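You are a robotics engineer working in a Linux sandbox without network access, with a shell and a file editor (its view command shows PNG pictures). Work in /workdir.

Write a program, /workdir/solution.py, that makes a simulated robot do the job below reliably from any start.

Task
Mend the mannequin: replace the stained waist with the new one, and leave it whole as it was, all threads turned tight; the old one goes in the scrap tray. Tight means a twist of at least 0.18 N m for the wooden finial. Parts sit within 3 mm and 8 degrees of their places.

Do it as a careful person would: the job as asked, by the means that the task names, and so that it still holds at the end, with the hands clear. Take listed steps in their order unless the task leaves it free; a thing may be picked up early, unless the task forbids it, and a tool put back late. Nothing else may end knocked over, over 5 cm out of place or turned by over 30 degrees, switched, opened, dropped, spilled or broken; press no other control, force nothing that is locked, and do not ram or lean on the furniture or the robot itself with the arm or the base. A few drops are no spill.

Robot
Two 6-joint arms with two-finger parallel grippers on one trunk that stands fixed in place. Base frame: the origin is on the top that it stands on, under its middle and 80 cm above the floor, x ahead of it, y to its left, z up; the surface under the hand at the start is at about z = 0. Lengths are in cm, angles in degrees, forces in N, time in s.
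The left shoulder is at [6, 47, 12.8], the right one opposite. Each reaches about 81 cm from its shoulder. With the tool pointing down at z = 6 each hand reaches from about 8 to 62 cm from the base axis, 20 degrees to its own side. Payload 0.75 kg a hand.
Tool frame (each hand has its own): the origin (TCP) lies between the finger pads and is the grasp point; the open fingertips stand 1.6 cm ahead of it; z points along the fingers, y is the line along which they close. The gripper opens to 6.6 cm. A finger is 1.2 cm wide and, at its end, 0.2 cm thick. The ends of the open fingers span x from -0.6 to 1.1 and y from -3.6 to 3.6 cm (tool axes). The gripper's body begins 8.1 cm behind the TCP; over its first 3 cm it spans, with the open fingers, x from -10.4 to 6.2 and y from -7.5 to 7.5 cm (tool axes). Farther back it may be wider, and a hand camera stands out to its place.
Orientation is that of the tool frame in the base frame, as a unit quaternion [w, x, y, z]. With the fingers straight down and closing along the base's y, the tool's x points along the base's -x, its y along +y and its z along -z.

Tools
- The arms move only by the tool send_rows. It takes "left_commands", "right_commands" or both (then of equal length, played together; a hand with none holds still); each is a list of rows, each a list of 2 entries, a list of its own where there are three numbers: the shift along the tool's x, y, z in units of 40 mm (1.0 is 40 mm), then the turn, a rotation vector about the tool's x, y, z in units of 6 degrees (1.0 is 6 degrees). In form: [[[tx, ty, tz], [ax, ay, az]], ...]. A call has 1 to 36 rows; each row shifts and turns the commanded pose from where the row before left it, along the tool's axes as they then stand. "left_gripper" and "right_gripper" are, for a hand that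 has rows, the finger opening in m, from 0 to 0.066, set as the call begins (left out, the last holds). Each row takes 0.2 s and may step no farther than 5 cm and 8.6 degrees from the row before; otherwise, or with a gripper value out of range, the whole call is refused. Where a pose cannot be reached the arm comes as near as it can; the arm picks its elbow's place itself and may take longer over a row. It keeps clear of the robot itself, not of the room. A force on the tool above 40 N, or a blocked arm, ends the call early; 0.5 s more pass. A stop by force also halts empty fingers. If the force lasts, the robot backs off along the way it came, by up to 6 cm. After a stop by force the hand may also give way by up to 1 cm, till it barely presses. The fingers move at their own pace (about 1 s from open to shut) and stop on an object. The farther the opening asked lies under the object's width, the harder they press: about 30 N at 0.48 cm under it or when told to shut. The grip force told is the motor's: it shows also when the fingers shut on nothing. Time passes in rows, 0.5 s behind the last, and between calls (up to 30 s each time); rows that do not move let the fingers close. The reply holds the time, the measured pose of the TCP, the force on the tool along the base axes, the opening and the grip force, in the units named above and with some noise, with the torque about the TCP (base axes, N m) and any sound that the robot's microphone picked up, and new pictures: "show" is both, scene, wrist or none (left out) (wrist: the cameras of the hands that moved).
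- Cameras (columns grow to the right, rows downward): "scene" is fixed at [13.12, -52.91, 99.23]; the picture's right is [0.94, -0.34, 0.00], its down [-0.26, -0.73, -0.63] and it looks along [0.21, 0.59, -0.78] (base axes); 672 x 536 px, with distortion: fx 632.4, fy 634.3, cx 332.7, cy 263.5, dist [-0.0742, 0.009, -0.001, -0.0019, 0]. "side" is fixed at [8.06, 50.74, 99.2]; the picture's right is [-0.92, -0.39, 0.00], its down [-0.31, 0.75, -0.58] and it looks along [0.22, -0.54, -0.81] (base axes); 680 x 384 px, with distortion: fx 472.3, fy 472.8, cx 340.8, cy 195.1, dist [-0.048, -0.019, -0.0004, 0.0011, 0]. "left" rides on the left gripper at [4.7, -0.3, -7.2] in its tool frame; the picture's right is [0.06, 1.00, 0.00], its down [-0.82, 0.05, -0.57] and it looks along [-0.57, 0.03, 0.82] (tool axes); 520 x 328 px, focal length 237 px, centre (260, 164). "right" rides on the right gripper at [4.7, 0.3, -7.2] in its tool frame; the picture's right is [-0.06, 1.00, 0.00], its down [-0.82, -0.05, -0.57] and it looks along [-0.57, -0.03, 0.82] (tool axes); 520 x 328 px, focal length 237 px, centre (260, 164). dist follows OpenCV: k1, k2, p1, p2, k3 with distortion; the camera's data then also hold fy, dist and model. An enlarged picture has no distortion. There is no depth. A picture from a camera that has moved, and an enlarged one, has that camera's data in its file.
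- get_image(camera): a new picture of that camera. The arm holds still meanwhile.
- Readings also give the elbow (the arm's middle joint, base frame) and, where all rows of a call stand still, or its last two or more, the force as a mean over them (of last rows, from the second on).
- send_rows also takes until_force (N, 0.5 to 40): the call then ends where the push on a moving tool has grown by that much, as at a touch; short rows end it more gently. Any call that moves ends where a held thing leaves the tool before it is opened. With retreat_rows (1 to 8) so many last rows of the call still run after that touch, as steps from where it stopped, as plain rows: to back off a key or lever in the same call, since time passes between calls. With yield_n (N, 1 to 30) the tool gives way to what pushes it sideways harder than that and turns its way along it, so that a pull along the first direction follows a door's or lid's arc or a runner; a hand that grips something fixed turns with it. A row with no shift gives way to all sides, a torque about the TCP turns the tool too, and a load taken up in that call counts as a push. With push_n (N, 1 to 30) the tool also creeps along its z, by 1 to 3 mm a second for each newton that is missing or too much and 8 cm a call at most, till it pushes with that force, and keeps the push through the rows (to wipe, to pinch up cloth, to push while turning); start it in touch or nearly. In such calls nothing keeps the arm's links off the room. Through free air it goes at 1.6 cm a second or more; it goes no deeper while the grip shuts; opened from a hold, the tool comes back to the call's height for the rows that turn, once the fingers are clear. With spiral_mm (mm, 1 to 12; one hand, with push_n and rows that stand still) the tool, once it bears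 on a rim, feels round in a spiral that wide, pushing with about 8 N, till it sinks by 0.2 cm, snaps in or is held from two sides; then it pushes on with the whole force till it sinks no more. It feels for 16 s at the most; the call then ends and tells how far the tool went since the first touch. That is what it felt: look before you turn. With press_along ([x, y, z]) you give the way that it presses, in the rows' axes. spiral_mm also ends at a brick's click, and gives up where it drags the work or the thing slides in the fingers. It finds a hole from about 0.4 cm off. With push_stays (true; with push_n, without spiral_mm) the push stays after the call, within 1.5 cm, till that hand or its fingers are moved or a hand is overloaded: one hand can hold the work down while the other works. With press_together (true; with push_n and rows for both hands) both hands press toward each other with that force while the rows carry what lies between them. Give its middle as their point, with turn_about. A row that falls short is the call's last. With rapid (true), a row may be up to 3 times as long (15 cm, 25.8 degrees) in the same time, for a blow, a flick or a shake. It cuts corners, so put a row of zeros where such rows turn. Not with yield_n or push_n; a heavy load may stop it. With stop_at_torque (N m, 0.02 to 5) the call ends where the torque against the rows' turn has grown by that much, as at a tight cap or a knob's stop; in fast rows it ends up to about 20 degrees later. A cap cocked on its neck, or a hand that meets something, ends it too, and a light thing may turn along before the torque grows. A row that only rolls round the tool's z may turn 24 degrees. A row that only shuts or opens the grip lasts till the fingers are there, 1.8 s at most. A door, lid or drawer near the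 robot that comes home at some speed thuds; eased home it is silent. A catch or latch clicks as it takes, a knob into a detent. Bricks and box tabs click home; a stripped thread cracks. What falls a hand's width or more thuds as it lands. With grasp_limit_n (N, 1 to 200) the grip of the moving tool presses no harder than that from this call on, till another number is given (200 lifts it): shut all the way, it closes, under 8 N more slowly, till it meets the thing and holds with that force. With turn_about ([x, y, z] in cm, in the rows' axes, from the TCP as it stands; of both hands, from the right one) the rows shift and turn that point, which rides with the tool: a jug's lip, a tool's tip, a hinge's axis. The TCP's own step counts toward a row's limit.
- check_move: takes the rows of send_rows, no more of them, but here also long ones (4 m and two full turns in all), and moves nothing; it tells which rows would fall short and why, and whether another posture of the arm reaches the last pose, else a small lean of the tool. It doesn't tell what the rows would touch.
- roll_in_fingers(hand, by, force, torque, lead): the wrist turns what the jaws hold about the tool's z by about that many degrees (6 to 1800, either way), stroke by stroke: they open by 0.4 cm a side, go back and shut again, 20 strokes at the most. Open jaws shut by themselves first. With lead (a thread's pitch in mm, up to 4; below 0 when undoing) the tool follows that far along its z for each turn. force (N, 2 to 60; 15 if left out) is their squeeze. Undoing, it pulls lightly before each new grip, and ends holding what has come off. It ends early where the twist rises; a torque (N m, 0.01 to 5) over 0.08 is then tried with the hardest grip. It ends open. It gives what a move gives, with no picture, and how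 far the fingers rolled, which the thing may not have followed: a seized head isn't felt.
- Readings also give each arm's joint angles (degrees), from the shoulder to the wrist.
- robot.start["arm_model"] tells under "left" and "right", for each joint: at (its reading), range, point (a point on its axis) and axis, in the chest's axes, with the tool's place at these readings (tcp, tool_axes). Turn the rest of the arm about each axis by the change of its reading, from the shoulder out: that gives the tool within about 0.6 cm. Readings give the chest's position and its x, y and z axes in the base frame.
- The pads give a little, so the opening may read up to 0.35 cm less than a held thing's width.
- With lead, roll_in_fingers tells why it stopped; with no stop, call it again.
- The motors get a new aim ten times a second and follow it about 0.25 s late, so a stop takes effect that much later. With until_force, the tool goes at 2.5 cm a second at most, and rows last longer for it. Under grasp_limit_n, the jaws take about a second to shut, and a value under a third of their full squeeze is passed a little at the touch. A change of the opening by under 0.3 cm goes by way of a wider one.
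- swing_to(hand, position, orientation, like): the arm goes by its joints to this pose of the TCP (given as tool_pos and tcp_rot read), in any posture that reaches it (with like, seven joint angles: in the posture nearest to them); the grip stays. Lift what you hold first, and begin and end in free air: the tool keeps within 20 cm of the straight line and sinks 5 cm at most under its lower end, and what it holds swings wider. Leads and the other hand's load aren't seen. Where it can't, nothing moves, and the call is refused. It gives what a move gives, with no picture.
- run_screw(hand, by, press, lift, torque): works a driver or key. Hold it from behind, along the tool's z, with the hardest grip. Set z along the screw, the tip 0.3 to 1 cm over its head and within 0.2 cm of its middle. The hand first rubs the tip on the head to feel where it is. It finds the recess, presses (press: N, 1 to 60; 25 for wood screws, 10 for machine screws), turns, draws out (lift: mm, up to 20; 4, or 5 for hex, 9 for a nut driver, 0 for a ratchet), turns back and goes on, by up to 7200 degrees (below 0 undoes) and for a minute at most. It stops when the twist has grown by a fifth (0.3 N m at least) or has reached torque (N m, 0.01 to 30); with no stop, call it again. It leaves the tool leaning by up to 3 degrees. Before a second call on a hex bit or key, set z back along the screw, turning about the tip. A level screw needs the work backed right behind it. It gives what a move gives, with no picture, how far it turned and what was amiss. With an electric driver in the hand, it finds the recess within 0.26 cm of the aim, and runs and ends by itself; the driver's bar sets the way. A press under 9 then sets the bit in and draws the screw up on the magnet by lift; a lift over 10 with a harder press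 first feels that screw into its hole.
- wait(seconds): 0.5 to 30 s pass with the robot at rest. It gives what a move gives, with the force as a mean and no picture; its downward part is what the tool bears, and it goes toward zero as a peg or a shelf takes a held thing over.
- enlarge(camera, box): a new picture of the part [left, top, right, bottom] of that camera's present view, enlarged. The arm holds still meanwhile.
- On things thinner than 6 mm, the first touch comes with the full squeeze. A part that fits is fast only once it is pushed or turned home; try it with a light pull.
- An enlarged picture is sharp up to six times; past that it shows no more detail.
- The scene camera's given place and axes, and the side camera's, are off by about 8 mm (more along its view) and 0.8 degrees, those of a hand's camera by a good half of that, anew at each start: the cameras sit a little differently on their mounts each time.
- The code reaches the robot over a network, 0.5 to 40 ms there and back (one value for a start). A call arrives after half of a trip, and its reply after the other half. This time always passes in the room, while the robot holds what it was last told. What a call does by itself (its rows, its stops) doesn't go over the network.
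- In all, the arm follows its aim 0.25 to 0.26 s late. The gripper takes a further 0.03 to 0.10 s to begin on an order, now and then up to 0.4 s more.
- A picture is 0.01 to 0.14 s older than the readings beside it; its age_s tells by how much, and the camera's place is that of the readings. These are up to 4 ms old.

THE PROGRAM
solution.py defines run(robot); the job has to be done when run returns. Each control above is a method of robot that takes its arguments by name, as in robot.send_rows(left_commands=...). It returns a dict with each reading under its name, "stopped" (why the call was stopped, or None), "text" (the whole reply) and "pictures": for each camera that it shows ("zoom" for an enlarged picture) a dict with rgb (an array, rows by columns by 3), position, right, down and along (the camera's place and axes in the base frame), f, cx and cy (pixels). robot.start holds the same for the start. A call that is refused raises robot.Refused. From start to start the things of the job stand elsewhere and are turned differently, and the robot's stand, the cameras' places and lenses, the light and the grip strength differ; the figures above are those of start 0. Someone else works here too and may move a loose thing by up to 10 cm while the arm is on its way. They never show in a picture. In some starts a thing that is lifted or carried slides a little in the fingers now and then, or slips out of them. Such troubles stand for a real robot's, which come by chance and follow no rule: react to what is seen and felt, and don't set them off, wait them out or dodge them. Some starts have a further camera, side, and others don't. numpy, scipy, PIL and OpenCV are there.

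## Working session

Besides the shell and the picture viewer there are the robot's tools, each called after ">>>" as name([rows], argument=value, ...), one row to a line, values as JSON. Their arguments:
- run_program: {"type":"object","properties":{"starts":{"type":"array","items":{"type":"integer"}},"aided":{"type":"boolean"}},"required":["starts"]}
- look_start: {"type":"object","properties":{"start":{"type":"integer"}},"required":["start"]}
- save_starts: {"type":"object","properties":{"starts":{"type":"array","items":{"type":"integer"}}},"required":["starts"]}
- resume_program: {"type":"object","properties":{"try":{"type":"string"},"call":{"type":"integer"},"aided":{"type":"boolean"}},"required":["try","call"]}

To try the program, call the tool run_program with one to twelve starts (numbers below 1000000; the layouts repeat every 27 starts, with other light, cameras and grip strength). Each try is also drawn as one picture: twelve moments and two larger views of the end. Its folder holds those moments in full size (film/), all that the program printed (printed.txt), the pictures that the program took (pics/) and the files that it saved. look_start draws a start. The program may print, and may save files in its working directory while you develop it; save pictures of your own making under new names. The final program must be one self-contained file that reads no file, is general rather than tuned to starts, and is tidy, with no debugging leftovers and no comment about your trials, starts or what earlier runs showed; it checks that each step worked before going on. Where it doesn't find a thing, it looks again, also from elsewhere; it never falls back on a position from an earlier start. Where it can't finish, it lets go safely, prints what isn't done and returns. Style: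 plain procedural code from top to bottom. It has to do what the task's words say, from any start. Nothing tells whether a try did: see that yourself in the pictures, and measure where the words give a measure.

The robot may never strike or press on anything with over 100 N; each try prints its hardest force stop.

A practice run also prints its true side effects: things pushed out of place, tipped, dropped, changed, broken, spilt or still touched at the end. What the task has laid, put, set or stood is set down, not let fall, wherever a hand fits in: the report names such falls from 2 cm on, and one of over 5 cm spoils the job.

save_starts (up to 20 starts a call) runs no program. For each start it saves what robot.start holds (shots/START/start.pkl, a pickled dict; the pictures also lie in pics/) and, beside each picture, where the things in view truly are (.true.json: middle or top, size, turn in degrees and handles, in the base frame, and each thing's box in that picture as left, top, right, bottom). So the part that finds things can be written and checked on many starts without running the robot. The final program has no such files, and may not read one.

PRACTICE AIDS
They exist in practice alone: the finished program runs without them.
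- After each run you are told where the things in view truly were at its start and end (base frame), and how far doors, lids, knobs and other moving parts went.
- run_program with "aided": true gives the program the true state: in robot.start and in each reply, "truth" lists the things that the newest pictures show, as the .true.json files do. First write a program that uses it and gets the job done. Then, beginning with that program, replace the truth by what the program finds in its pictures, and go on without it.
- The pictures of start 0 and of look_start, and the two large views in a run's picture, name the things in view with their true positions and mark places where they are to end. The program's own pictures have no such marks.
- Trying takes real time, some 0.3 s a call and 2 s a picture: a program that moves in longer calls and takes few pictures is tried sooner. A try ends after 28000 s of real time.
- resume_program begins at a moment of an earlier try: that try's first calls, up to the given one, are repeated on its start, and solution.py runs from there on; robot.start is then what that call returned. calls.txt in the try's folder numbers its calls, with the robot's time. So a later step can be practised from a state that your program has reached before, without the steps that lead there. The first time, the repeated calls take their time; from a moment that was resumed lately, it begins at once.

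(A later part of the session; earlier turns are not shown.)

```bash
cd /workdir && cat dev/p0*.py dev/p1*.py dev/p2*.py
```

```text
import cv2
import numpy as np
from scipy.sparse.csgraph import dijkstra
from scipy.spatial.transform import Rotation

UP = np.array([0.0, 0.0, 1.0])


class Setback(Exception):
    """A step did not go as it should."""


# ---------------------------------------------------------------- poses (4 x 4, cm and degrees)

def turn(vector):
    return Rotation.from_rotvec(np.radians(np.array(vector, float))).as_matrix()


def turn_of(matrix):
    return np.degrees(Rotation.from_matrix(matrix).as_rotvec())


def pose(place=(0, 0, 0), axes=np.eye(3)):
    result = np.eye(4)
    result[:3, :3], result[:3, 3] = axes, place
    return result


def upright(x, y, z, yaw):
    return pose([x, y, z], turn([0, 0, yaw]))


def shifted(frame, shift):
    return pose(frame[:3, 3] + shift, frame[:3, :3])


def inverse(frame):
    return pose(-frame[:3, :3].T @ frame[:3, 3], frame[:3, :3].T)


def carry(frame, points):
    return np.asarray(points, float) @ frame[:3, :3].T + frame[:3, 3]


def unit(vector):
    return vector / (np.linalg.norm(vector, axis=-1, keepdims=True) + 1e-12)


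def wrap(angle):
    return (angle + 180) % 360 - 180


def heading(vector):
    return np.degrees(np.arctan2(vector[1], vector[0]))


def yaw_of(frame):
    return heading(frame[:3, 0])


def tilt_of(frame):
    return np.degrees(np.arccos(np.clip(frame[2, 2], -1, 1)))


def levelled(frame, pivot):
    """The frame set upright about one of its points."""
    axes = turn([0, 0, yaw_of(frame)])
    return pose(carry(frame, pivot) - axes @ pivot, axes)


def offset(frame, other):
    """The shift and the turn that take the other pose to this one."""
    return np.r_[frame[:3, 3] - other[:3, 3], turn_of(frame[:3, :3] @ other[:3, :3].T)]


def gap(one, other):
    """The distance and the angle between two poses."""
    return np.linalg.norm(offset(one, other).reshape(2, 3), axis=1)


def between(start, end, step, angle=6):
    """Evenly spaced poses on the straight way from one pose to another, the first left out."""
    count = int(np.ceil(max(1, *gap(start, end) / [step, angle])))
    whole = offset(end, start)
    return [stepped(start, share * whole, start[:3, 3]) for share in np.arange(1, count + 1) / count]


def stepped(frame, step, pivot):
    """The frame turned by step[3:] about the pivot and shifted by step[:3]."""
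    axes = turn(step[3:])
    return pose(pivot + step[:3] - axes @ pivot, axes) @ frame


# ---------------------------------------------------------------- the things' shapes

EDGE, CREASE, SEAM, TAPE = range(4)
SEAMS = [(-90, TAPE)] + [(angle, SEAM) for angle in (0, 180, -127.5, -52.5, 52.5, 127.5)]
FINGERTIP = 1.6
COLOURS = {
    "cloth": [(-1.6, 1), (0.14, 0.37), (0.03, 0.17)],
    "stained": [(-2.0, 1), (0.24, 0.65), (0.05, 0.26)],
    "wood": [(-2.2, 0.3), (0.4, 1.1), (0.26, 0.66)],
    "red": [(-2.0, 0.3), (0.55, 2), (0.66, 2)],
    "black": [(-4, -0.85), (-0.2, 0.3), (-0.15, 0.2)],
    "bare": [(-0.8, 0.5), (-0.13, 0.12), (-0.08, 0.07)],
}


def corners(half_x, half_y, z):
    return np.array([(half_x, half_y, z), (-half_x, half_y, z), (-half_x, -half_y, z), (half_x, -half_y, z)])


def rectangle(half_x, half_y, z, normal):
    points = corners(half_x, half_y, z)
    return [(points[i - 1], points[i], normal, normal) for i in range(4)]


def bar(*levels):
    """The edges of a bar through rectangles (half sizes and height), each with the normals of its two faces."""
    rims = [corners(*level) for level in levels]
    faces = [[unit(np.cross(low[i] - low[i - 1], high[i] - low[i])) for i in range(4)]
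             for low, high in zip(rims, rims[1:])]
    faces = [[-UP] * 4] + faces + [[UP] * 4]
    edges = [(rim[i - 1], rim[i], below[i], above[i])
             for rim, below, above in zip(rims, faces, faces[1:]) for i in range(4)]
    return edges + [(low[i - 1], high[i - 1], face[i], face[i - 1])
                    for low, high, face in zip(rims, rims[1:], faces[1:]) for i in range(4)]


def ringed(rings, colour):
    """A shape from its rings: height, half length, half depth, offset toward the back.

    Its blocks (middle and half sizes, with round ends) enclose it."""
    rings = np.array(rings, float)
    blocks = [(0, (low[3] + high[3]) / 2, (low[0] + high[0]) / 2, *np.maximum(low, high)[1:3], (high[0] - low[0]) / 2)
              for low, high in zip(rings, rings[1:])]
    shape = {"rings": rings, "blocks": blocks, "size": (*rings[:, 1:3].max(0), rings[-1, 0])}
    return {**shape, "colour": colour} if colour else shape


def section(rings, colour="cloth"):
    bore = rectangle(0.74, 0.49, 0, -UP) + rectangle(0.74, 0.49, rings[-1][0], UP)
    return {**ringed(rings, colour), "seams": SEAMS, "edges": bore}


def turned(profile, colour):
    return ringed([(z, radius, radius, 0) for z, radius in profile], colour)


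def open_box(half_x, half_y, height, colour):
    walls = [(side * half_x, 0, height / 2, 0.2, half_y, height / 2) for side in (1, -1)]
    walls += [(0, side * half_y, height / 2, half_x, 0.2, height / 2) for side in (1, -1)]
    return {"edges": bar((half_x - 0.15, half_y - 0.15, 0.1), (half_x - 0.05, half_y - 0.05, height)),
            "colour": colour, "blocks": walls, "size": (half_x, half_y, height)}


def post_above(low):
    """The shapes that show of the stand's post above a height: the bar with its taper, and the stud."""
    stud = turned([(24.8, 0.28), (25.88, 0.28), (POST_TOP, 0.2)], None)
    post = {"edges": bar((0.7, 0.45, low), (0.7, 0.45, 24.05), (0.3, 0.3, 24.8))[4:] if low < 24 else [],
            "blocks": [(0, 0, 12.4, 0.8, 0.6, 12.4)]}
    return [post, stud]


def fingers(opening):
    """The outline of the fingertips in the tool's frame."""
    edges = []
    for side in (1, -1):
        corners = np.array([(1.36, 1.23, -0.73), (0.92, 0.02, 1.6), (-0.06, -0.01, 1.51), (-1.3, 0.35, -1.95)])
        corners[:, 1] = side * (corners[:, 1] + opening / 2)
        edges += [(corners[i], corners[i + 1], UP, -UP) for i in range(3)]
    return {"edges": edges}


WAIST = [(0, 3.83, 2.72, 0), (1.55, 3.28, 2.38, 0), (2.56, 3.3, 2.38, 0), (4, 3.58, 2.47, 0)]
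SHAPES = {
    "base": turned([(0, 7.18), (0.82, 7.17), (1, 6.2), (1.3, 4.6), (1.8, 2)], "black"),
    "hip": section([(0, 4.63, 3.11, 0), (2.28, 4.87, 3.37, 0), (4.31, 4.52, 3.08, 0), (6, 3.83, 2.72, 0)]),
    "stained waist": section(WAIST, "stained"),
    "new waist": section(WAIST),
    "bust": section([(0, 3.6, 2.47, 0), (1.5, 4.02, 2.66, -0.13), (2.62, 4.25, 2.95, -0.36), (5, 4.57, 2.46, 0)]),
    "shoulder": section([(0, 4.56, 2.47, 0), (1.6, 5.27, 2.04, 0), (2.8, 1.81, 1.6, 0)]),
    "neck": section([(0, 1.81, 1.6, 0), (0.88, 1.5, 1.48, 0), (2.2, 1.45, 1.45, 0)]),
    "finial": turned([(0, 1.45), (1.33, 1.45), (1.74, 1.31), (2.2, 0.55), (2.48, 0.56), (2.76, 0.74),
                      (3.15, 0.6), (3.4, 0.13)], "wood"),
    "tray": open_box(7.5, 6, 3, "red"),
}
SEAT = {"hip": 4.8, "stained waist": 10.8, "new waist": 10.8, "bust": 14.8, "shoulder": 19.8, "neck": 22.6,
        "finial": 24.8}
POST_TOP = 26.0


# ---------------------------------------------------------------- pictures

PLANES = np.float32([[0.35, 1, 1], [0.45, 0, -1], [0.2, -1, 0]])


def view_of(picture):
    """A picture with its camera's data and its logarithmic planes: light, red less blue, red less green."""
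    frame = pose(picture["position"], np.stack([picture[k] for k in ("right", "down", "along")], 1))
    frame[:3, :3] = Rotation.from_matrix(frame[:3, :3]).as_matrix()
    rgb = picture["rgb"].astype(np.float32) + 20
    return {"frame": frame, "f": np.array([picture["f"], picture.get("fy", picture["f"])]),
            "centre": np.array([picture["cx"], picture["cy"]]) - 0.5, "dist": picture.get("dist", np.zeros(5)),
            "rgb": rgb, "planes": np.log(rgb) @ PLANES, "size": np.array(rgb.shape[1::-1])}


def project(view, points):
    local = (np.asarray(points, float) - view["frame"][:3, 3]) @ view["frame"][:3, :3]
    flat = np.clip(local[..., :2] / np.maximum(local[..., 2:], 0.1), -1.6, 1.6)
    if np.any(view["dist"]):
        k1, k2, p1, p2, _ = view["dist"]
        x, y = flat[..., 0], flat[..., 1]
        r2 = np.minimum(x * x + y * y, 1.2)
        scale = 1 + k1 * r2 + k2 * r2 * r2
        flat = np.stack([x * scale + 2 * p1 * x * y + p2 * (r2 + 2 * x * x),
                         y * scale + 2 * p2 * x * y + p1 * (r2 + 2 * y * y)], -1)
    return view["centre"] + view["f"] * flat


def in_picture(view, pixels, margin=2):
    return np.all((pixels > margin) & (pixels < view["size"] - 1 - margin), -1)


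def sample(image, pixels):
    """The image's values at a two-dimensional array of pixel positions."""
    return cv2.remap(image, pixels.astype(np.float32), None, cv2.INTER_LINEAR,
                     borderMode=cv2.BORDER_REPLICATE)


def pixels_per_cm(view, point):
    return view["f"][0] / max(1.0, (point - view["frame"][:3, 3]) @ view["frame"][:3, 2])


# ---------------------------------------------------------------- what a shape looks like

def surface(shape, level, angle):
    """Points on a stack of rings; level counts the rings from the foot, angle goes round."""
    rings = shape["rings"]
    z, a, b, offset = (np.interp(level, np.arange(len(rings)), column) for column in rings.T)
    x, y = np.cos(angle), np.sin(angle)
    return np.stack(np.broadcast_arrays(a * x, b * y + offset * np.abs(y), z), -1)


def facing(shape, level, angle, eye):
    """The cosine between the surface's normal and the line of sight."""
    point = surface(shape, level, angle)
    normal = np.cross(surface(shape, level, angle + 1e-3) - point, surface(shape, level + 1e-3, angle) - point)
    return np.sum(unit(normal * 1e6) * unit(eye - point), -1)


def contains(shape, points, margin):
    z, a, b, offset = shape["rings"].T
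    height = points[..., 2]
    x = points[..., 0] / np.maximum(np.interp(height, z, a) - margin, 1e-3)
    depth = np.interp(height, z, b) + np.sign(points[..., 1]) * np.interp(height, z, offset)
    y = points[..., 1] / np.maximum(depth - margin, 1e-3)
    return (height > z[0] + margin) & (height < z[-1] - margin) & (x * x + y * y < 1)


def ring_marks(shape, eye, spacing):
    """Level, angle, direction (0 upward, 1 round) and kind of the lines that show on a shape."""
    rings, marks = shape["rings"], []
    last = len(rings) - 1
    count = int(np.clip(2 * np.pi * rings[:, 1:3].mean() / spacing, 24, 120))
    angles = (np.arange(count) + 0.5) * 2 * np.pi / count
    for band in range(last):
        count = max(1, int(np.linalg.norm(rings[band + 1, :3] - rings[band, :3]) / spacing))
        levels = band + (np.arange(count) + 0.5) / count
        cosine = facing(shape, levels[:, None], angles[None], eye)
        following = np.roll(cosine, -1, 1)
        for i, j in zip(*np.nonzero(cosine * following < 0)):
            share = cosine[i, j] / (cosine[i, j] - following[i, j])
            marks.append((levels[i], angles[j] + share * (angles[1] - angles[0]), 0, EDGE))
        for seam, kind in shape.get("seams", ()):
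            shown = facing(shape, levels, np.radians(seam), eye) > 0.3
            marks += [(level, np.radians(seam), 0, kind) for level in levels[shown]]
    for ring in range(last + 1):
        below = facing(shape, ring - 0.01, angles, eye) > 0 if ring else np.full(len(angles), eye[2] < rings[0, 0])
        above = (facing(shape, ring + 0.01, angles, eye) > 0 if ring < last
                 else np.full(len(angles), eye[2] > rings[-1, 0]))
        every = max(1, int(rings[:, 1:3].mean() / max(rings[ring, 1:3].mean(), 0.1)))
        marks += [(ring, angle, 1, EDGE) for angle in angles[below != above][::every]]
        if ring in (0, last):
            marks += [(ring, angle, 1, CREASE) for angle in angles[below & above][::every]]
    return np.array(marks, float).reshape(-1, 4)


def along_line(start, end, spacing):
    start, end = np.array(start, float), np.array(end, float)
    count = max(2, int(np.linalg.norm(end - start) / spacing))
    points = start + ((np.arange(count) + 0.5) / count)[:, None] * (end - start)
    return points, np.tile(unit(end - start), (count, 1))


def shape_lines(shape, eye, spacing):
    """Points, directions and kinds of the lines on a shape, in its own frame, seen from the eye."""
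    pieces = []
    if "rings" in shape:
        level, angle, around, kind = ring_marks(shape, eye, spacing).T
        points = surface(shape, level, angle)
        ahead = surface(shape, level + 1e-3 * (1 - around), angle + 1e-3 * around)
        pieces.append((points, unit((ahead - points) * 1e3), kind))
    for start, end, one_side, other_side in shape.get("edges", ()):
        sight = unit(eye - np.array(start))
        shown = [sight @ side > 0.02 for side in (one_side, other_side)]
        if any(shown):
            points, directions = along_line(start, end, spacing / 2)
            pieces.append((points, directions, np.full(len(points), CREASE if all(shown) else EDGE)))
    if not pieces:
        return np.zeros((0, 3)), np.zeros((0, 3)), np.zeros(0)
    return tuple(np.concatenate(column) for column in zip(*pieces))


def hidden(points, eye, solids):
    """Which points lie behind one of the solids, each a shape with its pose."""
    reach = np.linalg.norm(eye - points, axis=1)
    steps = np.minimum(np.geomspace(0.12, 16, 40)[None], 0.95 * reach[:, None])
    rays = points[:, None] + steps[..., None] * unit(eye - points)[:, None]
    result = np.zeros(len(points), bool)
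    for shape, frame in solids:
        if "rings" in shape:
            result |= contains(shape, carry(inverse(frame), rays), 0.03).any(1)
        elif "opening" in shape:
            x, y, z = np.moveaxis(carry(inverse(frame), rays), -1, 0)
            back, out = FINGERTIP + 0.1 - z, np.abs(y) - shape["opening"] / 2
            result |= ((back > 0) & (np.abs(x) < 0.8 + 0.45 * back) & (out > 0) & (out < 0.6 + 0.5 * back)).any(1)
    return result


def body_lines(view, body, frame, others=(), spacing=None):
    """The visible lines of a body (shapes with their poses in it), in the body's frame."""
    eye = view["frame"][:3, 3]
    solids = [(shape, frame @ place) for shape, place in body]
    spacing = spacing or max(0.1, 5 / pixels_per_cm(view, solids[-1][1][:3, 3]))
    points, directions, kinds, owners = [], [], [], []
    for index, (shape, place) in enumerate(body):
        point, direction, kind = shape_lines(shape, carry(inverse(frame @ place), eye), spacing)
        points.append(carry(place, point))
        directions.append(direction @ place[:3, :3].T)
        kinds.append(kind)
        owners.append(np.full(len(kind), index))
    points, directions, kinds, owners = map(np.concatenate, (points, directions, kinds, owners))
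    placed = carry(frame, points)
    keep = in_picture(view, project(view, placed), 4)
    keep &= np.abs(np.sum(directions @ frame[:3, :3].T * unit(placed - eye), 1)) < 0.97
    keep[keep] = ~hidden(placed[keep], eye, solids + list(others))
    return points[keep], directions[keep], kinds[keep].astype(int), owners[keep]


def line_pixels(view, frame, points, directions):
    pixels = project(view, carry(frame, points))
    tangents = unit(project(view, carry(frame, points + 0.01 * directions)) - pixels)
    return pixels, tangents


def line_evidence(view, pixels, tangents, kinds, scale, reach):
    """How strongly (0 to 1) each line shows at each half-pixel offset across it."""
    widths = {SEAM: max(1.3, 0.075 * scale), TAPE: max(1.6, 0.19 * scale)}
    pad = max(12, int(2 * max(widths.values())) + 5)
    offsets = np.arange(-2 * reach - pad, 2 * reach + pad + 1) / 2
    normals = tangents[:, ::-1] * [1, -1]
    grid = pixels[:, None] + offsets[None, :, None] * normals[:, None]
    profile = sum(sample(view["rgb"], grid + k * tangents[:, None]) for k in (-2, -1, 0, 1, 2)) / 5
    profile = cv2.GaussianBlur(profile, (7, 1), 1.0)
    rise = (np.roll(profile, -2, 1) - np.roll(profile, 2, 1)) / cv2.GaussianBlur(profile, (41, 1), 9.0)
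    rise, profile = np.linalg.norm(rise @ PLANES * [1, 1.6, 1.6], axis=-1), np.log(profile) @ PLANES
    strength = rise / np.where(kinds == CREASE, 0.08, 0.11)[:, None]
    for kind, limit in ((SEAM, 0.07), (TAPE, 0.45)):
        gap = int(round(2 * widths[kind]))
        light = cv2.blur(profile[..., 0], (gap // 4 * 2 + 1, 1))
        left, right = np.roll(light, gap, 1) - light, np.roll(light, -gap, 1) - light
        dip = np.minimum((left + right) / 2, 1.6 * np.minimum(left, right))
        strength = np.where((kinds == kind)[:, None], np.maximum(dip, 0) / limit, strength)
    strength = np.where(in_picture(view, grid, 1), strength, 0)
    return offsets[pad:-pad], normals, strength[:, pad:-pad]


def line_peaks(offsets, strength):
    """The four best places of each line, to a fraction of a pixel, and their worth."""
    left, middle, right = strength[:, :-2], strength[:, 1:-1], strength[:, 2:]
    peak = np.where((middle > left) & (middle >= right), middle, 0)
    shift = np.clip(0.25 * (left - right) / np.minimum(left - 2 * middle + right, -1e-6), -0.25, 0.25)
    best = np.argsort(-peak, 1)[:, :4]
    peak = np.take_along_axis(peak, best, 1)
    return np.take_along_axis(offsets[1:-1] + shift, best, 1), peak ** 2 / (1 + peak ** 2)


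def refine(views, body, frame, prior, spread, pivot, others=(), reaches=(8, 5, 3)):
    """Draws the body's lines onto those in the views; gives the pose, the share of lines met and the covariance.

    The pose is held to the prior by the spread (cm and degrees) about the pivot, a point of the body."""
    for reach in reaches:
        centre = carry(frame, pivot)
        slopes, places, worth, noise = [], [], [], []
        for view in views:
            points, directions, kinds, _ = body_lines(view, body, frame, others)
            if len(points) < 8:
                continue
            scale = pixels_per_cm(view, carry(frame, points.mean(0)))
            pixels, tangents = line_pixels(view, frame, points, directions)
            offsets, normals, strength = line_evidence(view, pixels, tangents, kinds, scale, reach + 1)
            place, value = line_peaks(offsets, strength)
            moved = [project(view, carry(stepped(frame, 0.01 * axis, centre), points)) for axis in np.eye(6)]
            slopes.append(np.stack([np.sum((m - pixels) * normals, 1) / 0.01 for m in moved], 1))
            places.append(place)
            worth.append(value)
            noise.append(np.full(len(points), 0.45 + 0.012 * scale))
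        if not slopes:
            return frame, 0.0, None
        slopes, places, worth, noise = map(np.concatenate, (slopes, places, worth, noise))
        away = np.concatenate([centre - carry(prior, pivot), turn_of(frame[:3, :3] @ prior[:3, :3].T)])
        stiffness, step = np.diag(1 / np.square(spread)), np.zeros(6)
        for width in np.geomspace(reach / 2, reach / 6, 7):
            width = np.maximum(width, noise)
            misses = places - (slopes @ step)[:, None]
            votes = worth * np.exp(-0.5 * (misses / width[:, None]) ** 2)
            total = votes.sum(1) + 1e-9
            weights = total / (total + 0.25) / (3 * width) ** 2
            pull = slopes.T @ (weights * (votes * misses).sum(1) / total) - stiffness @ (away + step)
            covariance = np.linalg.inv(slopes.T @ (weights[:, None] * slopes) + stiffness)
            step += covariance @ pull
        frame = stepped(frame, step, centre)
    misses = places - (slopes @ step)[:, None]
    return frame, float((worth * np.exp(-0.5 * (misses / (1.5 * noise[:, None])) ** 2)).max(1).mean()), covariance


def table_white(view):
    """The colour of the bare table top, as this camera shows it."""
    x, y = np.meshgrid(np.arange(8.0, 56), np.arange(-60.0, 60))
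    pixels = project(view, np.stack([x, y, 0 * x], -1))
    values = sample(view["planes"], pixels)[in_picture(view, pixels)]
    values = values[values[:, 0] > np.percentile(values[:, 0], 45)]
    return np.median(values[values[:, 0] <= np.percentile(values[:, 0], 85)], 0)


def colour_map(view, colour):
    """How well (0 to 1) each pixel has this colour."""
    values = cv2.GaussianBlur(view["planes"], (0, 0), 0.8) - view["white"]
    low, high = np.array(COLOURS[colour], np.float32).T
    inside = np.minimum(values - low, high - values) / np.float32([0.3, 0.06, 0.04]) + 0.5
    return np.clip(inside.min(-1), 0, 1).astype(np.float32)


def line_maps(view, scale, kinds):
    """For each kind of line and each of eight directions, how strongly it shows at each pixel."""
    def slope(image, dx, dy):
        return cv2.Sobel(image, cv2.CV_32F, dx, dy, ksize=3, scale=1 / (8 if dx + dy == 1 else 4))

    maps = {}
    for kind in kinds:
        blur = {SEAM: max(0.8, 0.045 * scale), TAPE: max(1.0, 0.1 * scale)}.get(kind, max(0.8, 0.03 * scale))
        image = cv2.GaussianBlur(view["planes"] * np.float32([1, 1.6, 1.6]), (0, 0), blur)
        size = np.hypot(blur, 0.7)
        if kind == EDGE:
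            gx, gy = slope(image, 1, 0), slope(image, 0, 1)
            xx, xy, yy = (np.sum(product, -1) for product in (gx * gx, gx * gy, gy * gy))
        else:
            gx, gy, xx, xy, yy = (slope(image[..., 0], *order) for order in ((1, 0), (0, 1), (2, 0), (1, 1), (0, 2)))
        for direction in range(8):
            c, s = float(np.cos(direction * np.pi / 8)), float(np.sin(direction * np.pi / 8))
            across, along = s * s * xx - 2 * s * c * xy + c * c * yy, c * c * xx + 2 * s * c * xy + s * s * yy
            if kind == EDGE:
                strength = (np.sqrt(np.abs(across)) - 1.5 * np.sqrt(np.abs(along))) * size / 0.035
            else:
                strength = (across - np.abs(along)) * size ** 2 - np.abs(c * gy - s * gx) * size
                strength /= 0.025 if kind == SEAM else 0.2
            strength = np.maximum(strength, 0).astype(np.float32) ** 2
            maps[kind, direction] = strength / (1 + strength)
    return maps


def body_patches(view, body, frame, others):
    """Points spread over the visible surface of a body, in its frame, and their colours."""
    eye, points, colours = view["frame"][:3, 3], [np.zeros((0, 3))], []
    for shape, place in body:
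        if "rings" in shape and "colour" in shape:
            rings = shape["rings"]
            heights = np.linspace(rings[0, 0], rings[-1, 0], 7)[1:-1:2]
            level, angle = np.meshgrid(np.interp(heights, rings[:, 0], np.arange(len(rings))), np.arange(0.2, 6.3, 0.45))
            shown = facing(shape, level, angle, carry(inverse(frame @ place), eye)) > 0.25
            found = [surface(shape, level[shown], angle[shown])]
            for end, sign in ((0, -1), (len(rings) - 1, 1)):
                if "seams" in shape and sign * (carry(inverse(frame @ place), eye)[2] - rings[end, 0]) > 3:
                    found.append(surface(shape, end, np.arange(0.2, 6.3, 0.45)) * [0.75, 0.75, 1])
            points.append(carry(place, np.concatenate(found)))
            colours += [shape["colour"]] * len(points[-1])
    points = np.concatenate(points)
    keep = ~hidden(carry(frame, points), eye, [(shape, frame @ place) for shape, place in body] + list(others))
    return points[keep], np.array(colours)[keep]


def search(view, body, priors, spread, pivot, others=(), tries=40):
    """Slides the body over the whole range of each prior; gives the best poses with their priors."""
    scale = pixels_per_cm(view, carry(priors[0], pivot))
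    sets = [body_lines(view, body, prior, others) for prior in priors]
    extent = max([np.ptp(lines[0], axis=0).max() for lines in sets if len(lines[0])], default=0)
    if extent == 0:
        return []
    shrink = min(1.0, 70 / (extent * scale))
    reach = int(np.clip(3 * max(spread[:3]) * scale * shrink, 4, 60))
    cell = int(round(2 / shrink)) | 1
    size = tuple(int(n) for n in np.round(view["size"] * shrink))
    ratio = np.array(size) / view["size"]

    def coarse(image, widen):
        image = cv2.resize(cv2.dilate(image, np.ones((cell, cell))) if widen else image, size, interpolation=cv2.INTER_AREA)
        if widen:
            image = cv2.GaussianBlur(image, (0, 0), 0.7) - 0.6 * cv2.GaussianBlur(image, (0, 0), 6)
        return cv2.copyMakeBorder(image, *[2 * reach + 1] * 4, cv2.BORDER_CONSTANT, value=0 if widen else 0.3)

    kinds = {EDGE} | {kind for lines in sets for kind in lines[2] if kind != CREASE}
    maps = {key: coarse(image, True) for key, image in line_maps(view, scale, kinds).items()}
    maps.update({(colour, 0): 0.5 * coarse(colour_map(view, colour), False)
                 for colour in {shape["colour"] for shape, _ in body if "colour" in shape}})
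    shifts = np.arange(-reach, reach + 1)
    shifts = np.stack(np.meshgrid(shifts, shifts), -1) / (scale * shrink) @ view["frame"][:3, :2].T
    generator, found = np.random.default_rng(0), []
    for prior, (points, directions, kinds, _) in zip(priors, sets):
        if len(points) < 20:
            continue
        chosen = generator.permutation(len(points))[:200]
        points, directions, kinds = points[chosen], directions[chosen], np.where(kinds == CREASE, EDGE, kinds)[chosen]
        patches, colours = body_patches(view, body, prior, others)
        weights = np.r_[np.full(len(points), 1 / len(points)), np.full(len(patches), 1 / max(1, len(patches)))]
        for attempt in range(tries):
            step = generator.normal(size=6) * spread * (attempt > 0)
            step[:3] = (step[:3] @ view["frame"][:3, 2]) * view["frame"][:3, 2]
            frame = stepped(prior, step, carry(prior, pivot))
            pixels, tangents = line_pixels(view, frame, points, directions)
            keys = list(zip(kinds, np.round(np.arctan2(*tangents.T[::-1]) * 8 / np.pi).astype(int) % 8))
            keys += [(colour, 0) for colour in colours]
            pixels = np.concatenate([pixels, project(view, carry(frame, patches))])
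            cells = np.clip(np.round((pixels + 0.5) * ratio - 0.5).astype(int) + reach + 1, 0, np.array(size) + 2 * reach + 1)
            score = -0.006 * (np.sum(((shifts + step[:3]) / spread[:3]) ** 2, -1) + np.sum((step[3:] / spread[3:]) ** 2))
            for key, (u, v), weight in zip(keys, cells, weights):
                score += weight * maps[key][v:v + 2 * reach + 1, u:u + 2 * reach + 1]
            best = np.unravel_index(np.argmax(score), score.shape)
            found.append((score[best], shifted(frame, shifts[best]), prior))
    found.sort(key=lambda entry: -entry[0])
    return [(frame, prior, 1 / shrink) for _, frame, prior in found]


def locate(views, body, priors, spread, pivot, others=(), tries=40, rivals=3):
    """The pose of the body that suits the views best, near one of the priors, with its score and covariance."""
    spread, pivot, best, started = np.array(spread, float), np.array(pivot, float), (priors[0], 0.0, None), []
    corners = pivot + 3 * np.r_[np.eye(3), -np.eye(3)]
    for frame, prior, cell in search(views[0], body, priors, spread, pivot, others, tries):
        if any(np.abs(carry(frame, corners) - carry(other, corners)).max() < 0.5 for other in started):
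            continue
        started.append(frame)
        reaches = (int(2.5 * cell) + 4, int(1.5 * cell) + 3, int(0.7 * cell) + 3, 3)
        best = max(best, refine(views, body, frame, prior, spread, pivot, others, reaches), key=lambda fit: fit[1])
        if len(started) == rivals:
            break
    return best
```

```bash
cd /workdir && cat dev/p3*.py dev/p4*.py dev/p5*.py
```

```text
# ---------------------------------------------------------------- the arms' geometry

SIDE = {"left": 1, "right": -1}
UPPER_ARM, FOREARM, HAND = np.array([5.955, 30.0]), 30.0, 20.0
PAD = np.array([0.47, 0, 0.96])
JOINT_LOW = np.array([-170, -100, 20, -168, 10, -168])
JOINT_HIGH = np.array([170, 67, 155, 168, 122, 168])


def shoulder_of(hand):
    return np.array([6.0, 47.0 * SIDE[hand], 12.8])


def arm_chain(hand, joints):
    """The elbow, the wrist and the tool's pose at these joint angles."""
    base = turn([0, 0, joints[0]])
    elbow = shoulder_of(hand) + base @ turn([0, joints[1], 0]) @ [UPPER_ARM[0], 0, UPPER_ARM[1]]
    forearm = base @ turn([0, joints[1] + joints[2], 0])
    wrist = elbow + FOREARM * forearm[:, 2]
    axes = forearm @ turn([0, 0, joints[3]]) @ turn([0, joints[4], 0]) @ turn([0, 0, joints[5]])
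    return elbow, wrist, pose(wrist + HAND * axes[:, 2], axes)


def joints_for(hand, tool):
    """The joint angles for a tool pose, with the elbow up and the wrist not flipped, or None."""
    reach = tool[:3, 3] - HAND * tool[:3, 2] - shoulder_of(hand)
    out, span, upper = np.hypot(*reach[:2]), np.linalg.norm(reach), np.linalg.norm(UPPER_ARM)
    cosine = (span ** 2 - upper ** 2 - FOREARM ** 2) / (2 * upper * FOREARM)
    if abs(cosine) >= 1:
        return None
    bend, offset = np.arccos(cosine), np.arctan2(*UPPER_ARM)
    lift = np.arctan2(out, reach[2]) - np.arctan2(FOREARM * np.sin(bend), upper + FOREARM * cosine)
    first = [heading(reach), np.degrees(lift - offset), np.degrees(bend + offset)]
    rest = (turn([0, 0, first[0]]) @ turn([0, first[1] + first[2], 0])).T @ tool[:3, :3]
    return np.array(first + [heading(rest[:, 2]), np.degrees(np.arccos(np.clip(rest[2, 2], -1, 1))),
                             heading([-rest[2, 0], rest[2, 1]])])


def tool_pose(place, bearing, lean):
    """The tool with its pads at the place, leaning from straight down toward the bearing, its camera below."""
    return pose(place, turn([0, 0, bearing]) @ turn([0, 180 - lean, 0])) @ pose(-PAD)


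def backed(tool, distance):
    return tool @ pose([0, 0, -distance])


# ---------------------------------------------------------------- moving the arms

ARMS = {}
JOINT_FRICTION = np.array([0.15, 0.6, 0.3, 0.15, 0.25, 0.15])
JOINT_PLAY = np.array([0.15, 0.12, 0.2, 0.5, 0.4, 0.5])
ERROR_SPREAD = np.array([1.5, 1.5, 1.5, 3, 2, 3, 1.5, 1.5, 0.3])
ERROR_DRIFT = np.array([0.05, 0.05, 0.05, 0.15, 0.15, 0.15, 0.05, 0.05, 0.05])
FULLY_OPEN = 6.6


def note(reply):
    for hand, arm in ARMS.items():
        if hand + "_tool_pos" in reply:
            w, x, y, z = reply[hand + "_tcp_rot"]
            arm["read"] = pose(reply[hand + "_tool_pos"], Rotation.from_quat([x, y, z, w]).as_matrix())
            arm["joints"] = joints_for(hand, arm["read"])
            arm["opening"] = reply[hand + "_grip_width"]
            arm["force"] = np.array(reply[hand + "_contact_force"])
            arm["torque"] = np.array(reply[hand + "_ft_torque"])
    return reply


def set_up_arms(robot):
    """An arm's error is what its six joints (degrees) and its foot (cm) differ by from the readings."""
    for hand, side in SIDE.items():
        axes = [[0.06 * side, -0.8118, -0.5808], [0.9982, 0.049 * side, 0.0344 * side], [0, -0.5818, 0.8133]]
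        ARMS[hand] = {"mount": pose([4.94, -0.3 * side, -7.3], Rotation.from_matrix(axes).as_matrix()),
                      "white": table_white(view_of(robot.start["pictures"][hand])),
                      "sag": np.array([0, -0.5, 0, 0, 0, 0]), "error": np.zeros(9),
                      "doubt": np.diag(ERROR_SPREAD ** 2), "held": None, "barred": []}
    note(robot.start)
    for arm in ARMS.values():
        arm["aim"] = arm["read"]


def tool_of(hand, change=0):
    """Where the tool truly is, as far as the arm's error is known."""
    error = ARMS[hand]["error"] + change
    return shifted(arm_chain(hand, ARMS[hand]["joints"] + error[:6])[2], error[6:])


def posture_for(hand, tool):
    """The joint readings at which the tool truly has this pose, or None."""
    error = ARMS[hand]["error"]
    joints = joints_for(hand, shifted(tool, -error[6:]))
    return None if joints is None else joints - error[:6]


def send(robot, hand, aims, **options):
    """Sends the hand's command through these poses; gives the reason if it was stopped."""
    arm, rows, last = ARMS[hand], [], ARMS[hand]["aim"]
    for aim in aims:
        for following in between(last, aim, 4.9, 8.5):
            step = inverse(last) @ following
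            rows.append([(step[:3, 3] / 4).tolist(), (turn_of(step[:3, :3]) / 6).tolist()])
            last = following
    for first in range(0, len(rows), 36):
        reply = note(robot.send_rows(**{hand + "_commands": rows[first:first + 36]}, **options))
        if reply["stopped"] or "out of reach" in reply["text"]:
            arm["aim"] = arm["read"]
            return "out of reach" if "out of reach" in reply["text"] else reply["stopped"]
    arm["aim"] = last
    return None


def follow(robot, hand, path, learn=True, **options):
    """Plays a path of joint angles, each joint's command leading by as much as friction holds it back."""
    arm = ARMS[hand]
    if any(joints is None for joints in path):
        return "out of reach"
    angles = np.array([arm["joints"]] + path)
    steps = np.diff(angles, axis=0)
    travelled = np.abs(angles[1:] - angles[np.maximum(np.arange(len(steps)) - 2, 0)])
    leads = arm["sag"] + JOINT_FRICTION * np.sign(steps) * np.clip(travelled / JOINT_PLAY, 0, 1)
    commands = list(angles[1:] + leads)
    commands[-1:] = [commands[-1] - share * steps[-1] for share in (0.4, 0.15, 0.04, 0)]
    stopped = send(robot, hand, [arm_chain(hand, command)[2] for command in commands], **options)
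    if stopped == "out of reach":
        arm["barred"].append(path[-1])
    if learn and not stopped:
        arm["sag"] = np.clip(arm["sag"] + 0.7 * (path[-1] - arm["joints"]), -3, 3)
    return stopped


def expect_free(stopped):
    if stopped:
        raise Setback("the arm was stopped: " + stopped)


def glide(robot, hand, goal, step=1.5, learn=True):
    """Moves the tool in a straight line."""
    expect_free(follow(robot, hand, [posture_for(hand, tool) for tool in between(tool_of(hand), goal, step)], learn))


def settle(robot, hand, goal, step=1.5, within=0.15):
    """Moves the tool in a straight line and corrects it till it is there."""
    for _ in range(3):
        glide(robot, hand, goal, step)
        if np.all(gap(tool_of(hand), goal) < [within, 7 * within]):
            break


def set_grip(robot, hand, opening, force=200):
    send(robot, hand, [ARMS[hand]["aim"]], **{hand + "_gripper": opening / 100}, grasp_limit_n=force)


# ---------------------------------------------------------------- where things are, and room for the arms

THINGS = {}  # the poses of what stands on the table
STACK = {}  # the heights of the parts on the stand's post
TABLE_GRID = (77, 44)
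TABLE = np.array([(12.0 + column, row - 38.0, 0.0) for row, column in np.ndindex(TABLE_GRID)])
TRUNK = {"blocks": [(0, 0, 50, 4.5, 4.5, 50), (0, 0, 6, 6, 6, 6), (6, 47, 8, 11, 11, 8), (6, -47, 8, 11, 11, 8)]}
FRONT_LIMIT = 57
HAND_BALLS = np.array([(0.5, 3.6, 0.7, 0.8), (0.5, -3.6, 0.7, 0.8), (0.3, 4.4, -2, 1.5), (0.3, -4.4, -2, 1.5),
                       (0, 5, -5.5, 2), (0, -5, -5.5, 2), (4.9, 0, -7.6, 1.5), (3, 0, -10.5, 2.5),
                       (0, 5.3, -9.8, 2.3), (0, -5.3, -9.8, 2.3), (0, 0, -10.5, 3), (-5, 0, -10.3, 2.3),
                       (-8.5, 0, -10.2, 2.1), (0, 0, -15, 3.5)])
GRIP_HEIGHT = {"finial": 1.1, "neck": 1.25, "shoulder": 1.25, "bust": 2.9, "stained waist": 2.4, "new waist": 2.4}
HOVER = 8


def frame_of(name):
    return THINGS[name] if name in THINGS else shifted(THINGS["stand"], STACK[name] * UP)


def forget(name):
    THINGS.pop(name, None)
    STACK.pop(name, None)


def body_of(name, without=None):
    """A thing as shapes with their poses in it; the stand counts with the parts on it."""
    if name != "stand":
        return [(SHAPES[name], np.eye(4))]
    top = max(height + SHAPES[part]["size"][2] for part, height in STACK.items())
    return [(shape, np.eye(4)) for shape in post_above(top) + [SHAPES["base"]]] + [
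        (SHAPES[part], pose(height * UP)) for part, height in STACK.items() if part != without]


def solids(without=None):
    """The shapes of all known things but one, with their poses."""
    return [(shape, frame @ place) for name, frame in THINGS.items() if name != without
            for shape, place in body_of(name, without)]


def obstacles(without=None):
    blocks = [(inverse(frame @ pose(block[:3])), block[3:])
              for shape, frame in solids(without) + [(TRUNK, np.eye(4))] for block in shape["blocks"]]
    return tuple(map(np.array, zip(*blocks)))


def distances(points, blocks):
    """How far each point lies from the nearest block."""
    frames, halves = blocks
    local = np.abs(np.einsum("bij,pj->pbi", frames[:, :3, :3], points) + frames[:, :3, 3])
    radius = halves[:, :2].min(1)
    aside = np.linalg.norm(np.maximum(local[..., :2] - halves[:, :2] + radius[:, None], 0), axis=-1) - radius
    above = local[..., 2] - halves[:, 2]
    return np.where((aside > 0) & (above > 0), np.hypot(aside, above), np.maximum(aside, above)).min(1)


def room(hand, joints, blocks, held=None):
    """The least distance of the arm, and of what it holds, from the things and the table."""
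    error = ARMS[hand]["error"]
    elbow, wrist, tool = arm_chain(hand, joints + error[:6])
    balls = [np.c_[carry(tool, HAND_BALLS[:, :3]), HAND_BALLS[:, 3]], np.c_[np.linspace(wrist, elbow, 7), np.full(7, 4)]]
    if held:
        length, depth, height = SHAPES[held[0]]["size"]
        middles = [(x * (length - depth), 0, max(height / 2, depth - 0.5)) for x in (-1, 0, 1)]
        balls.append(np.c_[carry(tool @ held[1], middles), np.full(3, depth + 0.3)])
    balls = np.concatenate(balls)
    points, radii = balls[:, :3] + error[6:], balls[:, 3]
    return min((distances(points, blocks) - radii).min(), (points[:, 2] - radii)[2:].min(),
               (FRONT_LIMIT + 0.3 * points[:, 2] - points[:, 0] - radii).min())


def leeway(joints):
    """How many degrees the joints have left to their limits."""
    return -1 if joints is None else np.minimum(joints - JOINT_LOW, JOINT_HIGH - joints).min()


def ease(hand, tools, blocks, held=None):
    """How comfortably (up to 30) the arm takes all these tool poses; 0 if it cannot."""
    postures = []
    for tool in tools:
        postures.append(posture_for(hand, tool))
        if leeway(postures[-1]) <= 0 or any(np.abs(postures[-1] - other).max() < 10 for other in ARMS[hand]["barred"]):
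            return 0
    least = min(room(hand, joints, blocks, held) for joints in postures)
    return 0 if least < 0.3 else min(20, *map(leeway, postures)) * min(1.5, 0.5 + least / 2)


def best_pose(hands, tools):
    """The hand and the pose that it takes most comfortably; the earlier poses are preferred."""
    blocks = obstacles()
    choices = [(min(15, ease(hand, [tool], blocks, ARMS[hand]["held"])), hand, tool) for tool in tools for hand in hands]
    best = max(choices, key=lambda choice: choice[0])
    if best[0] == 0:
        raise Setback("no pose to look from is within reach")
    return best[1:]


def strides(start, end):
    """How many rows it takes from one posture to another."""
    return np.max(np.abs(end - start) / [4, 4, 5, 7, 7, 7], -1)


def joint_path(start, end):
    return list(np.linspace(start, end, int(strides(start, end)) + 2)[1:])


def postures_above(hand, tool):
    """Postures with the tool raised to several heights, drawn toward the shoulder where it has to be."""
    inward = unit((shoulder_of(hand) - tool[:3, 3]) * [1, 1, 0])
    found = []
    for height, least in ((20, 0), (30, 0), (40, 0), (tool[2, 3] + 4, 8), (36, 12)):
        raised = (posture_for(hand, shifted(tool, (height - tool[2, 3]) * UP + pull * inward))
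                  for pull in range(least, 25, 4))
        if height > tool[2, 3]:
            found += [joints for joints in raised if leeway(joints) > 0][:1]
    return found


def is_clear(hand, start, end, blocks):
    """Whether the arm keeps its distance on the way between two postures; near a tight end less will do."""
    held, path = ARMS[hand]["held"], joint_path(start, end)
    first, last = (room(hand, joints, blocks, held) - 0.4 for joints in (start, end))
    return all(room(hand, joints, blocks, held) > min(2.5, first + 0.2 * done, last + 0.2 * (len(path) - done))
               for done, joints in enumerate(path, 1))


def travel(robot, hand, goal):
    """Takes the arm by its joints to a pose, on the shortest way that keeps clear of the things."""
    arm, side, blocks, end = ARMS[hand], SIDE[hand], obstacles(), posture_for(hand, goal)
    if end is None:
        raise Setback("a pose is out of reach")
    stops = postures_above(hand, tool_of(hand)) + postures_above(hand, goal)
    stops += [joints_for(hand, tool_pose([x, y * side, z], bearing * side, 30))
              for x in (16, 26, 38) for y in (14, 30) for z in (24, 38) for bearing in (-35, -90)]
    stops = [joints for joints in stops if leeway(joints) > 0 and room(hand, joints, blocks, arm["held"]) > 2]
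    stops = np.array([arm["joints"], end] + stops)
    lengths = strides(stops[:, None], stops[None]) + 2
    while True:
        following = dijkstra(lengths, indices=1, return_predecessors=True)[1]
        if following[0] < 0:
            arm["barred"].append(end)
            raise Setback("there is no free way for the " + hand + " arm")
        legs = [(0, following[0])]
        while legs[-1][1] != 1:
            legs.append((legs[-1][1], following[legs[-1][1]]))
        blocked = [(i, j) for i, j in legs if not is_clear(hand, stops[i], stops[j], blocks)]
        if not blocked:
            return expect_free(follow(robot, hand, [joints for i, j in legs for joints in joint_path(stops[i], stops[j])]))
        for i, j in blocked:
            lengths[i, j] = lengths[j, i] = np.inf


def rest(robot, hand):
    """Takes the arm aside, where it hides nothing."""
    goal = tool_pose([37, 56 * SIDE[hand], 20], 16 * SIDE[hand], 0)
    if gap(tool_of(hand), goal)[0] > 4:
        travel(robot, hand, goal)


def make_room_for(robot, hand):
    for other in SIDE:
        if other != hand:
            rest(robot, other)


# ---------------------------------------------------------------- choosing grips and places

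def grip_point(name):
    rings, height = SHAPES[name]["rings"], GRIP_HEIGHT[name]
    return np.array([0, np.interp(height, rings[:, 0], rings[:, 3]), height])


def grips_for(name):
    """The ways to hold a part: the hand, how well the way is liked and the tool's pose in the part's frame.

    Sections are held across their depth; the round parts can be held from any side."""
    leans = {20: 0.9, 45: 0.3, 60: 0.25} if name == "finial" else {45: 1, 58: 0.93, 32: 0.93, 12: 0.83}
    bearings = range(0, 360, 45 if name in ("finial", "neck") else 180)
    return [(hand, liking * (0.3 if name == "neck" and bearing % 180 else 1), tool_pose(grip_point(name), bearing, lean))
            for lean, liking in leans.items() for hand in SIDE for bearing in bearings]


def over_post(frame):
    return np.linalg.norm(frame[:2, 3] - THINGS["stand"][:2, 3]) < 2


def raised(frame):
    """Where a part is clear of the post, or of its neighbours on the table."""
    return shifted(frame, ((POST_TOP + 2.5 if over_post(frame) else 7.5) - frame[2, 3]) * UP)


def usable(grips, frame, blocks):
    """The grips by which a part can be taken from, or set at, this pose, each with its ease; the best first."""
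    rated = []
    for way in grips:
        hand, liking, grip = way
        tool = frame @ grip
        tools = [tool, backed(tool, HOVER / 2), backed(tool, HOVER), between(tool, raised(frame) @ grip, 6)[0],
                 raised(frame) @ grip]
        line = np.linspace(shoulder_of(hand), frame[:3, 3], 20) - THINGS["stand"][:3, 3]
        passing = 1 if over_post(frame) else min(1, np.linalg.norm(line[:-2, :2], axis=1).min() / 15) ** 2
        rated.append((ease(hand, tools, blocks) * passing * liking, way))
    return sorted((entry for entry in rated if entry[0] > 0), key=lambda entry: -entry[0])


def parking_places(name, near, bare):
    """Places on the bare table with room round them for the part and the fingers, the best first."""
    length = SHAPES[name]["size"][0]
    chosen = (bare > length + 1.5) & np.all(TABLE % 2 == 0, 1)
    places = TABLE[chosen]
    around = distances(places + UP, obstacles(name)) - length
    cost = 0.15 * np.linalg.norm(places - near, axis=1) - np.minimum(around, 8) - 2 * np.minimum(bare[chosen], 6.5)
    return places[around > 1.5][np.argsort(cost[around > 1.5])]


def plan_parking(name, takes, gives, near, bare):
    """A place on the table that a part can be set at by one of the takes, and taken from by one of the gives."""
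    blocks, best = obstacles(name), (0, None, None)
    for place in parking_places(name, near, bare)[:100]:
        for yaw in range(0, 360, 30):
            frame = upright(*place, yaw)
            leg = usable(takes, frame, blocks)
            onward = usable(gives, frame, blocks) if leg and gives else leg
            if onward and min(leg[0][0], onward[0][0]) > best[0]:
                best = min(leg[0][0], onward[0][0]), leg[0][1], frame
        if best[0] and best[0] > 16 * best[1][1]:
            break
    return best


def plan_leg(name, goals, bare):
    """The grip and the end pose for a part: one of the goals, or else a place on the table on the way."""
    blocks, grips = obstacles(name), grips_for(name)
    takes = usable(grips, frame_of(name), blocks)
    direct = [(min(taking, giving), way, goal) for taking, way in takes for goal in goals
              for giving, _ in usable([way], goal, blocks)]
    best = max(direct, key=lambda choice: choice[0], default=(0,))
    gives = {id(way): (rating, way) for goal in goals[:3] for rating, way in usable(grips, goal, blocks)}
    gives = sorted(gives.values(), key=lambda entry: -entry[0])
    for share in (0.6, 0.1):
        if takes and best[0] <= 6:
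            firsts, seconds = ([way for rating, way in rated if rating > share * rated[0][0]] for rated in (takes, gives))
            rating, way, place = plan_parking(name, firsts[:4], seconds, frame_of(name)[:3, 3], bare)
            for taking, taken in takes:
                if taken is way and min(rating, taking) > best[0]:
                    best = min(rating, taking), way, place
    if best[0] == 0:
        raise Setback("there is no way to move the " + name)
    return best[1:]
```

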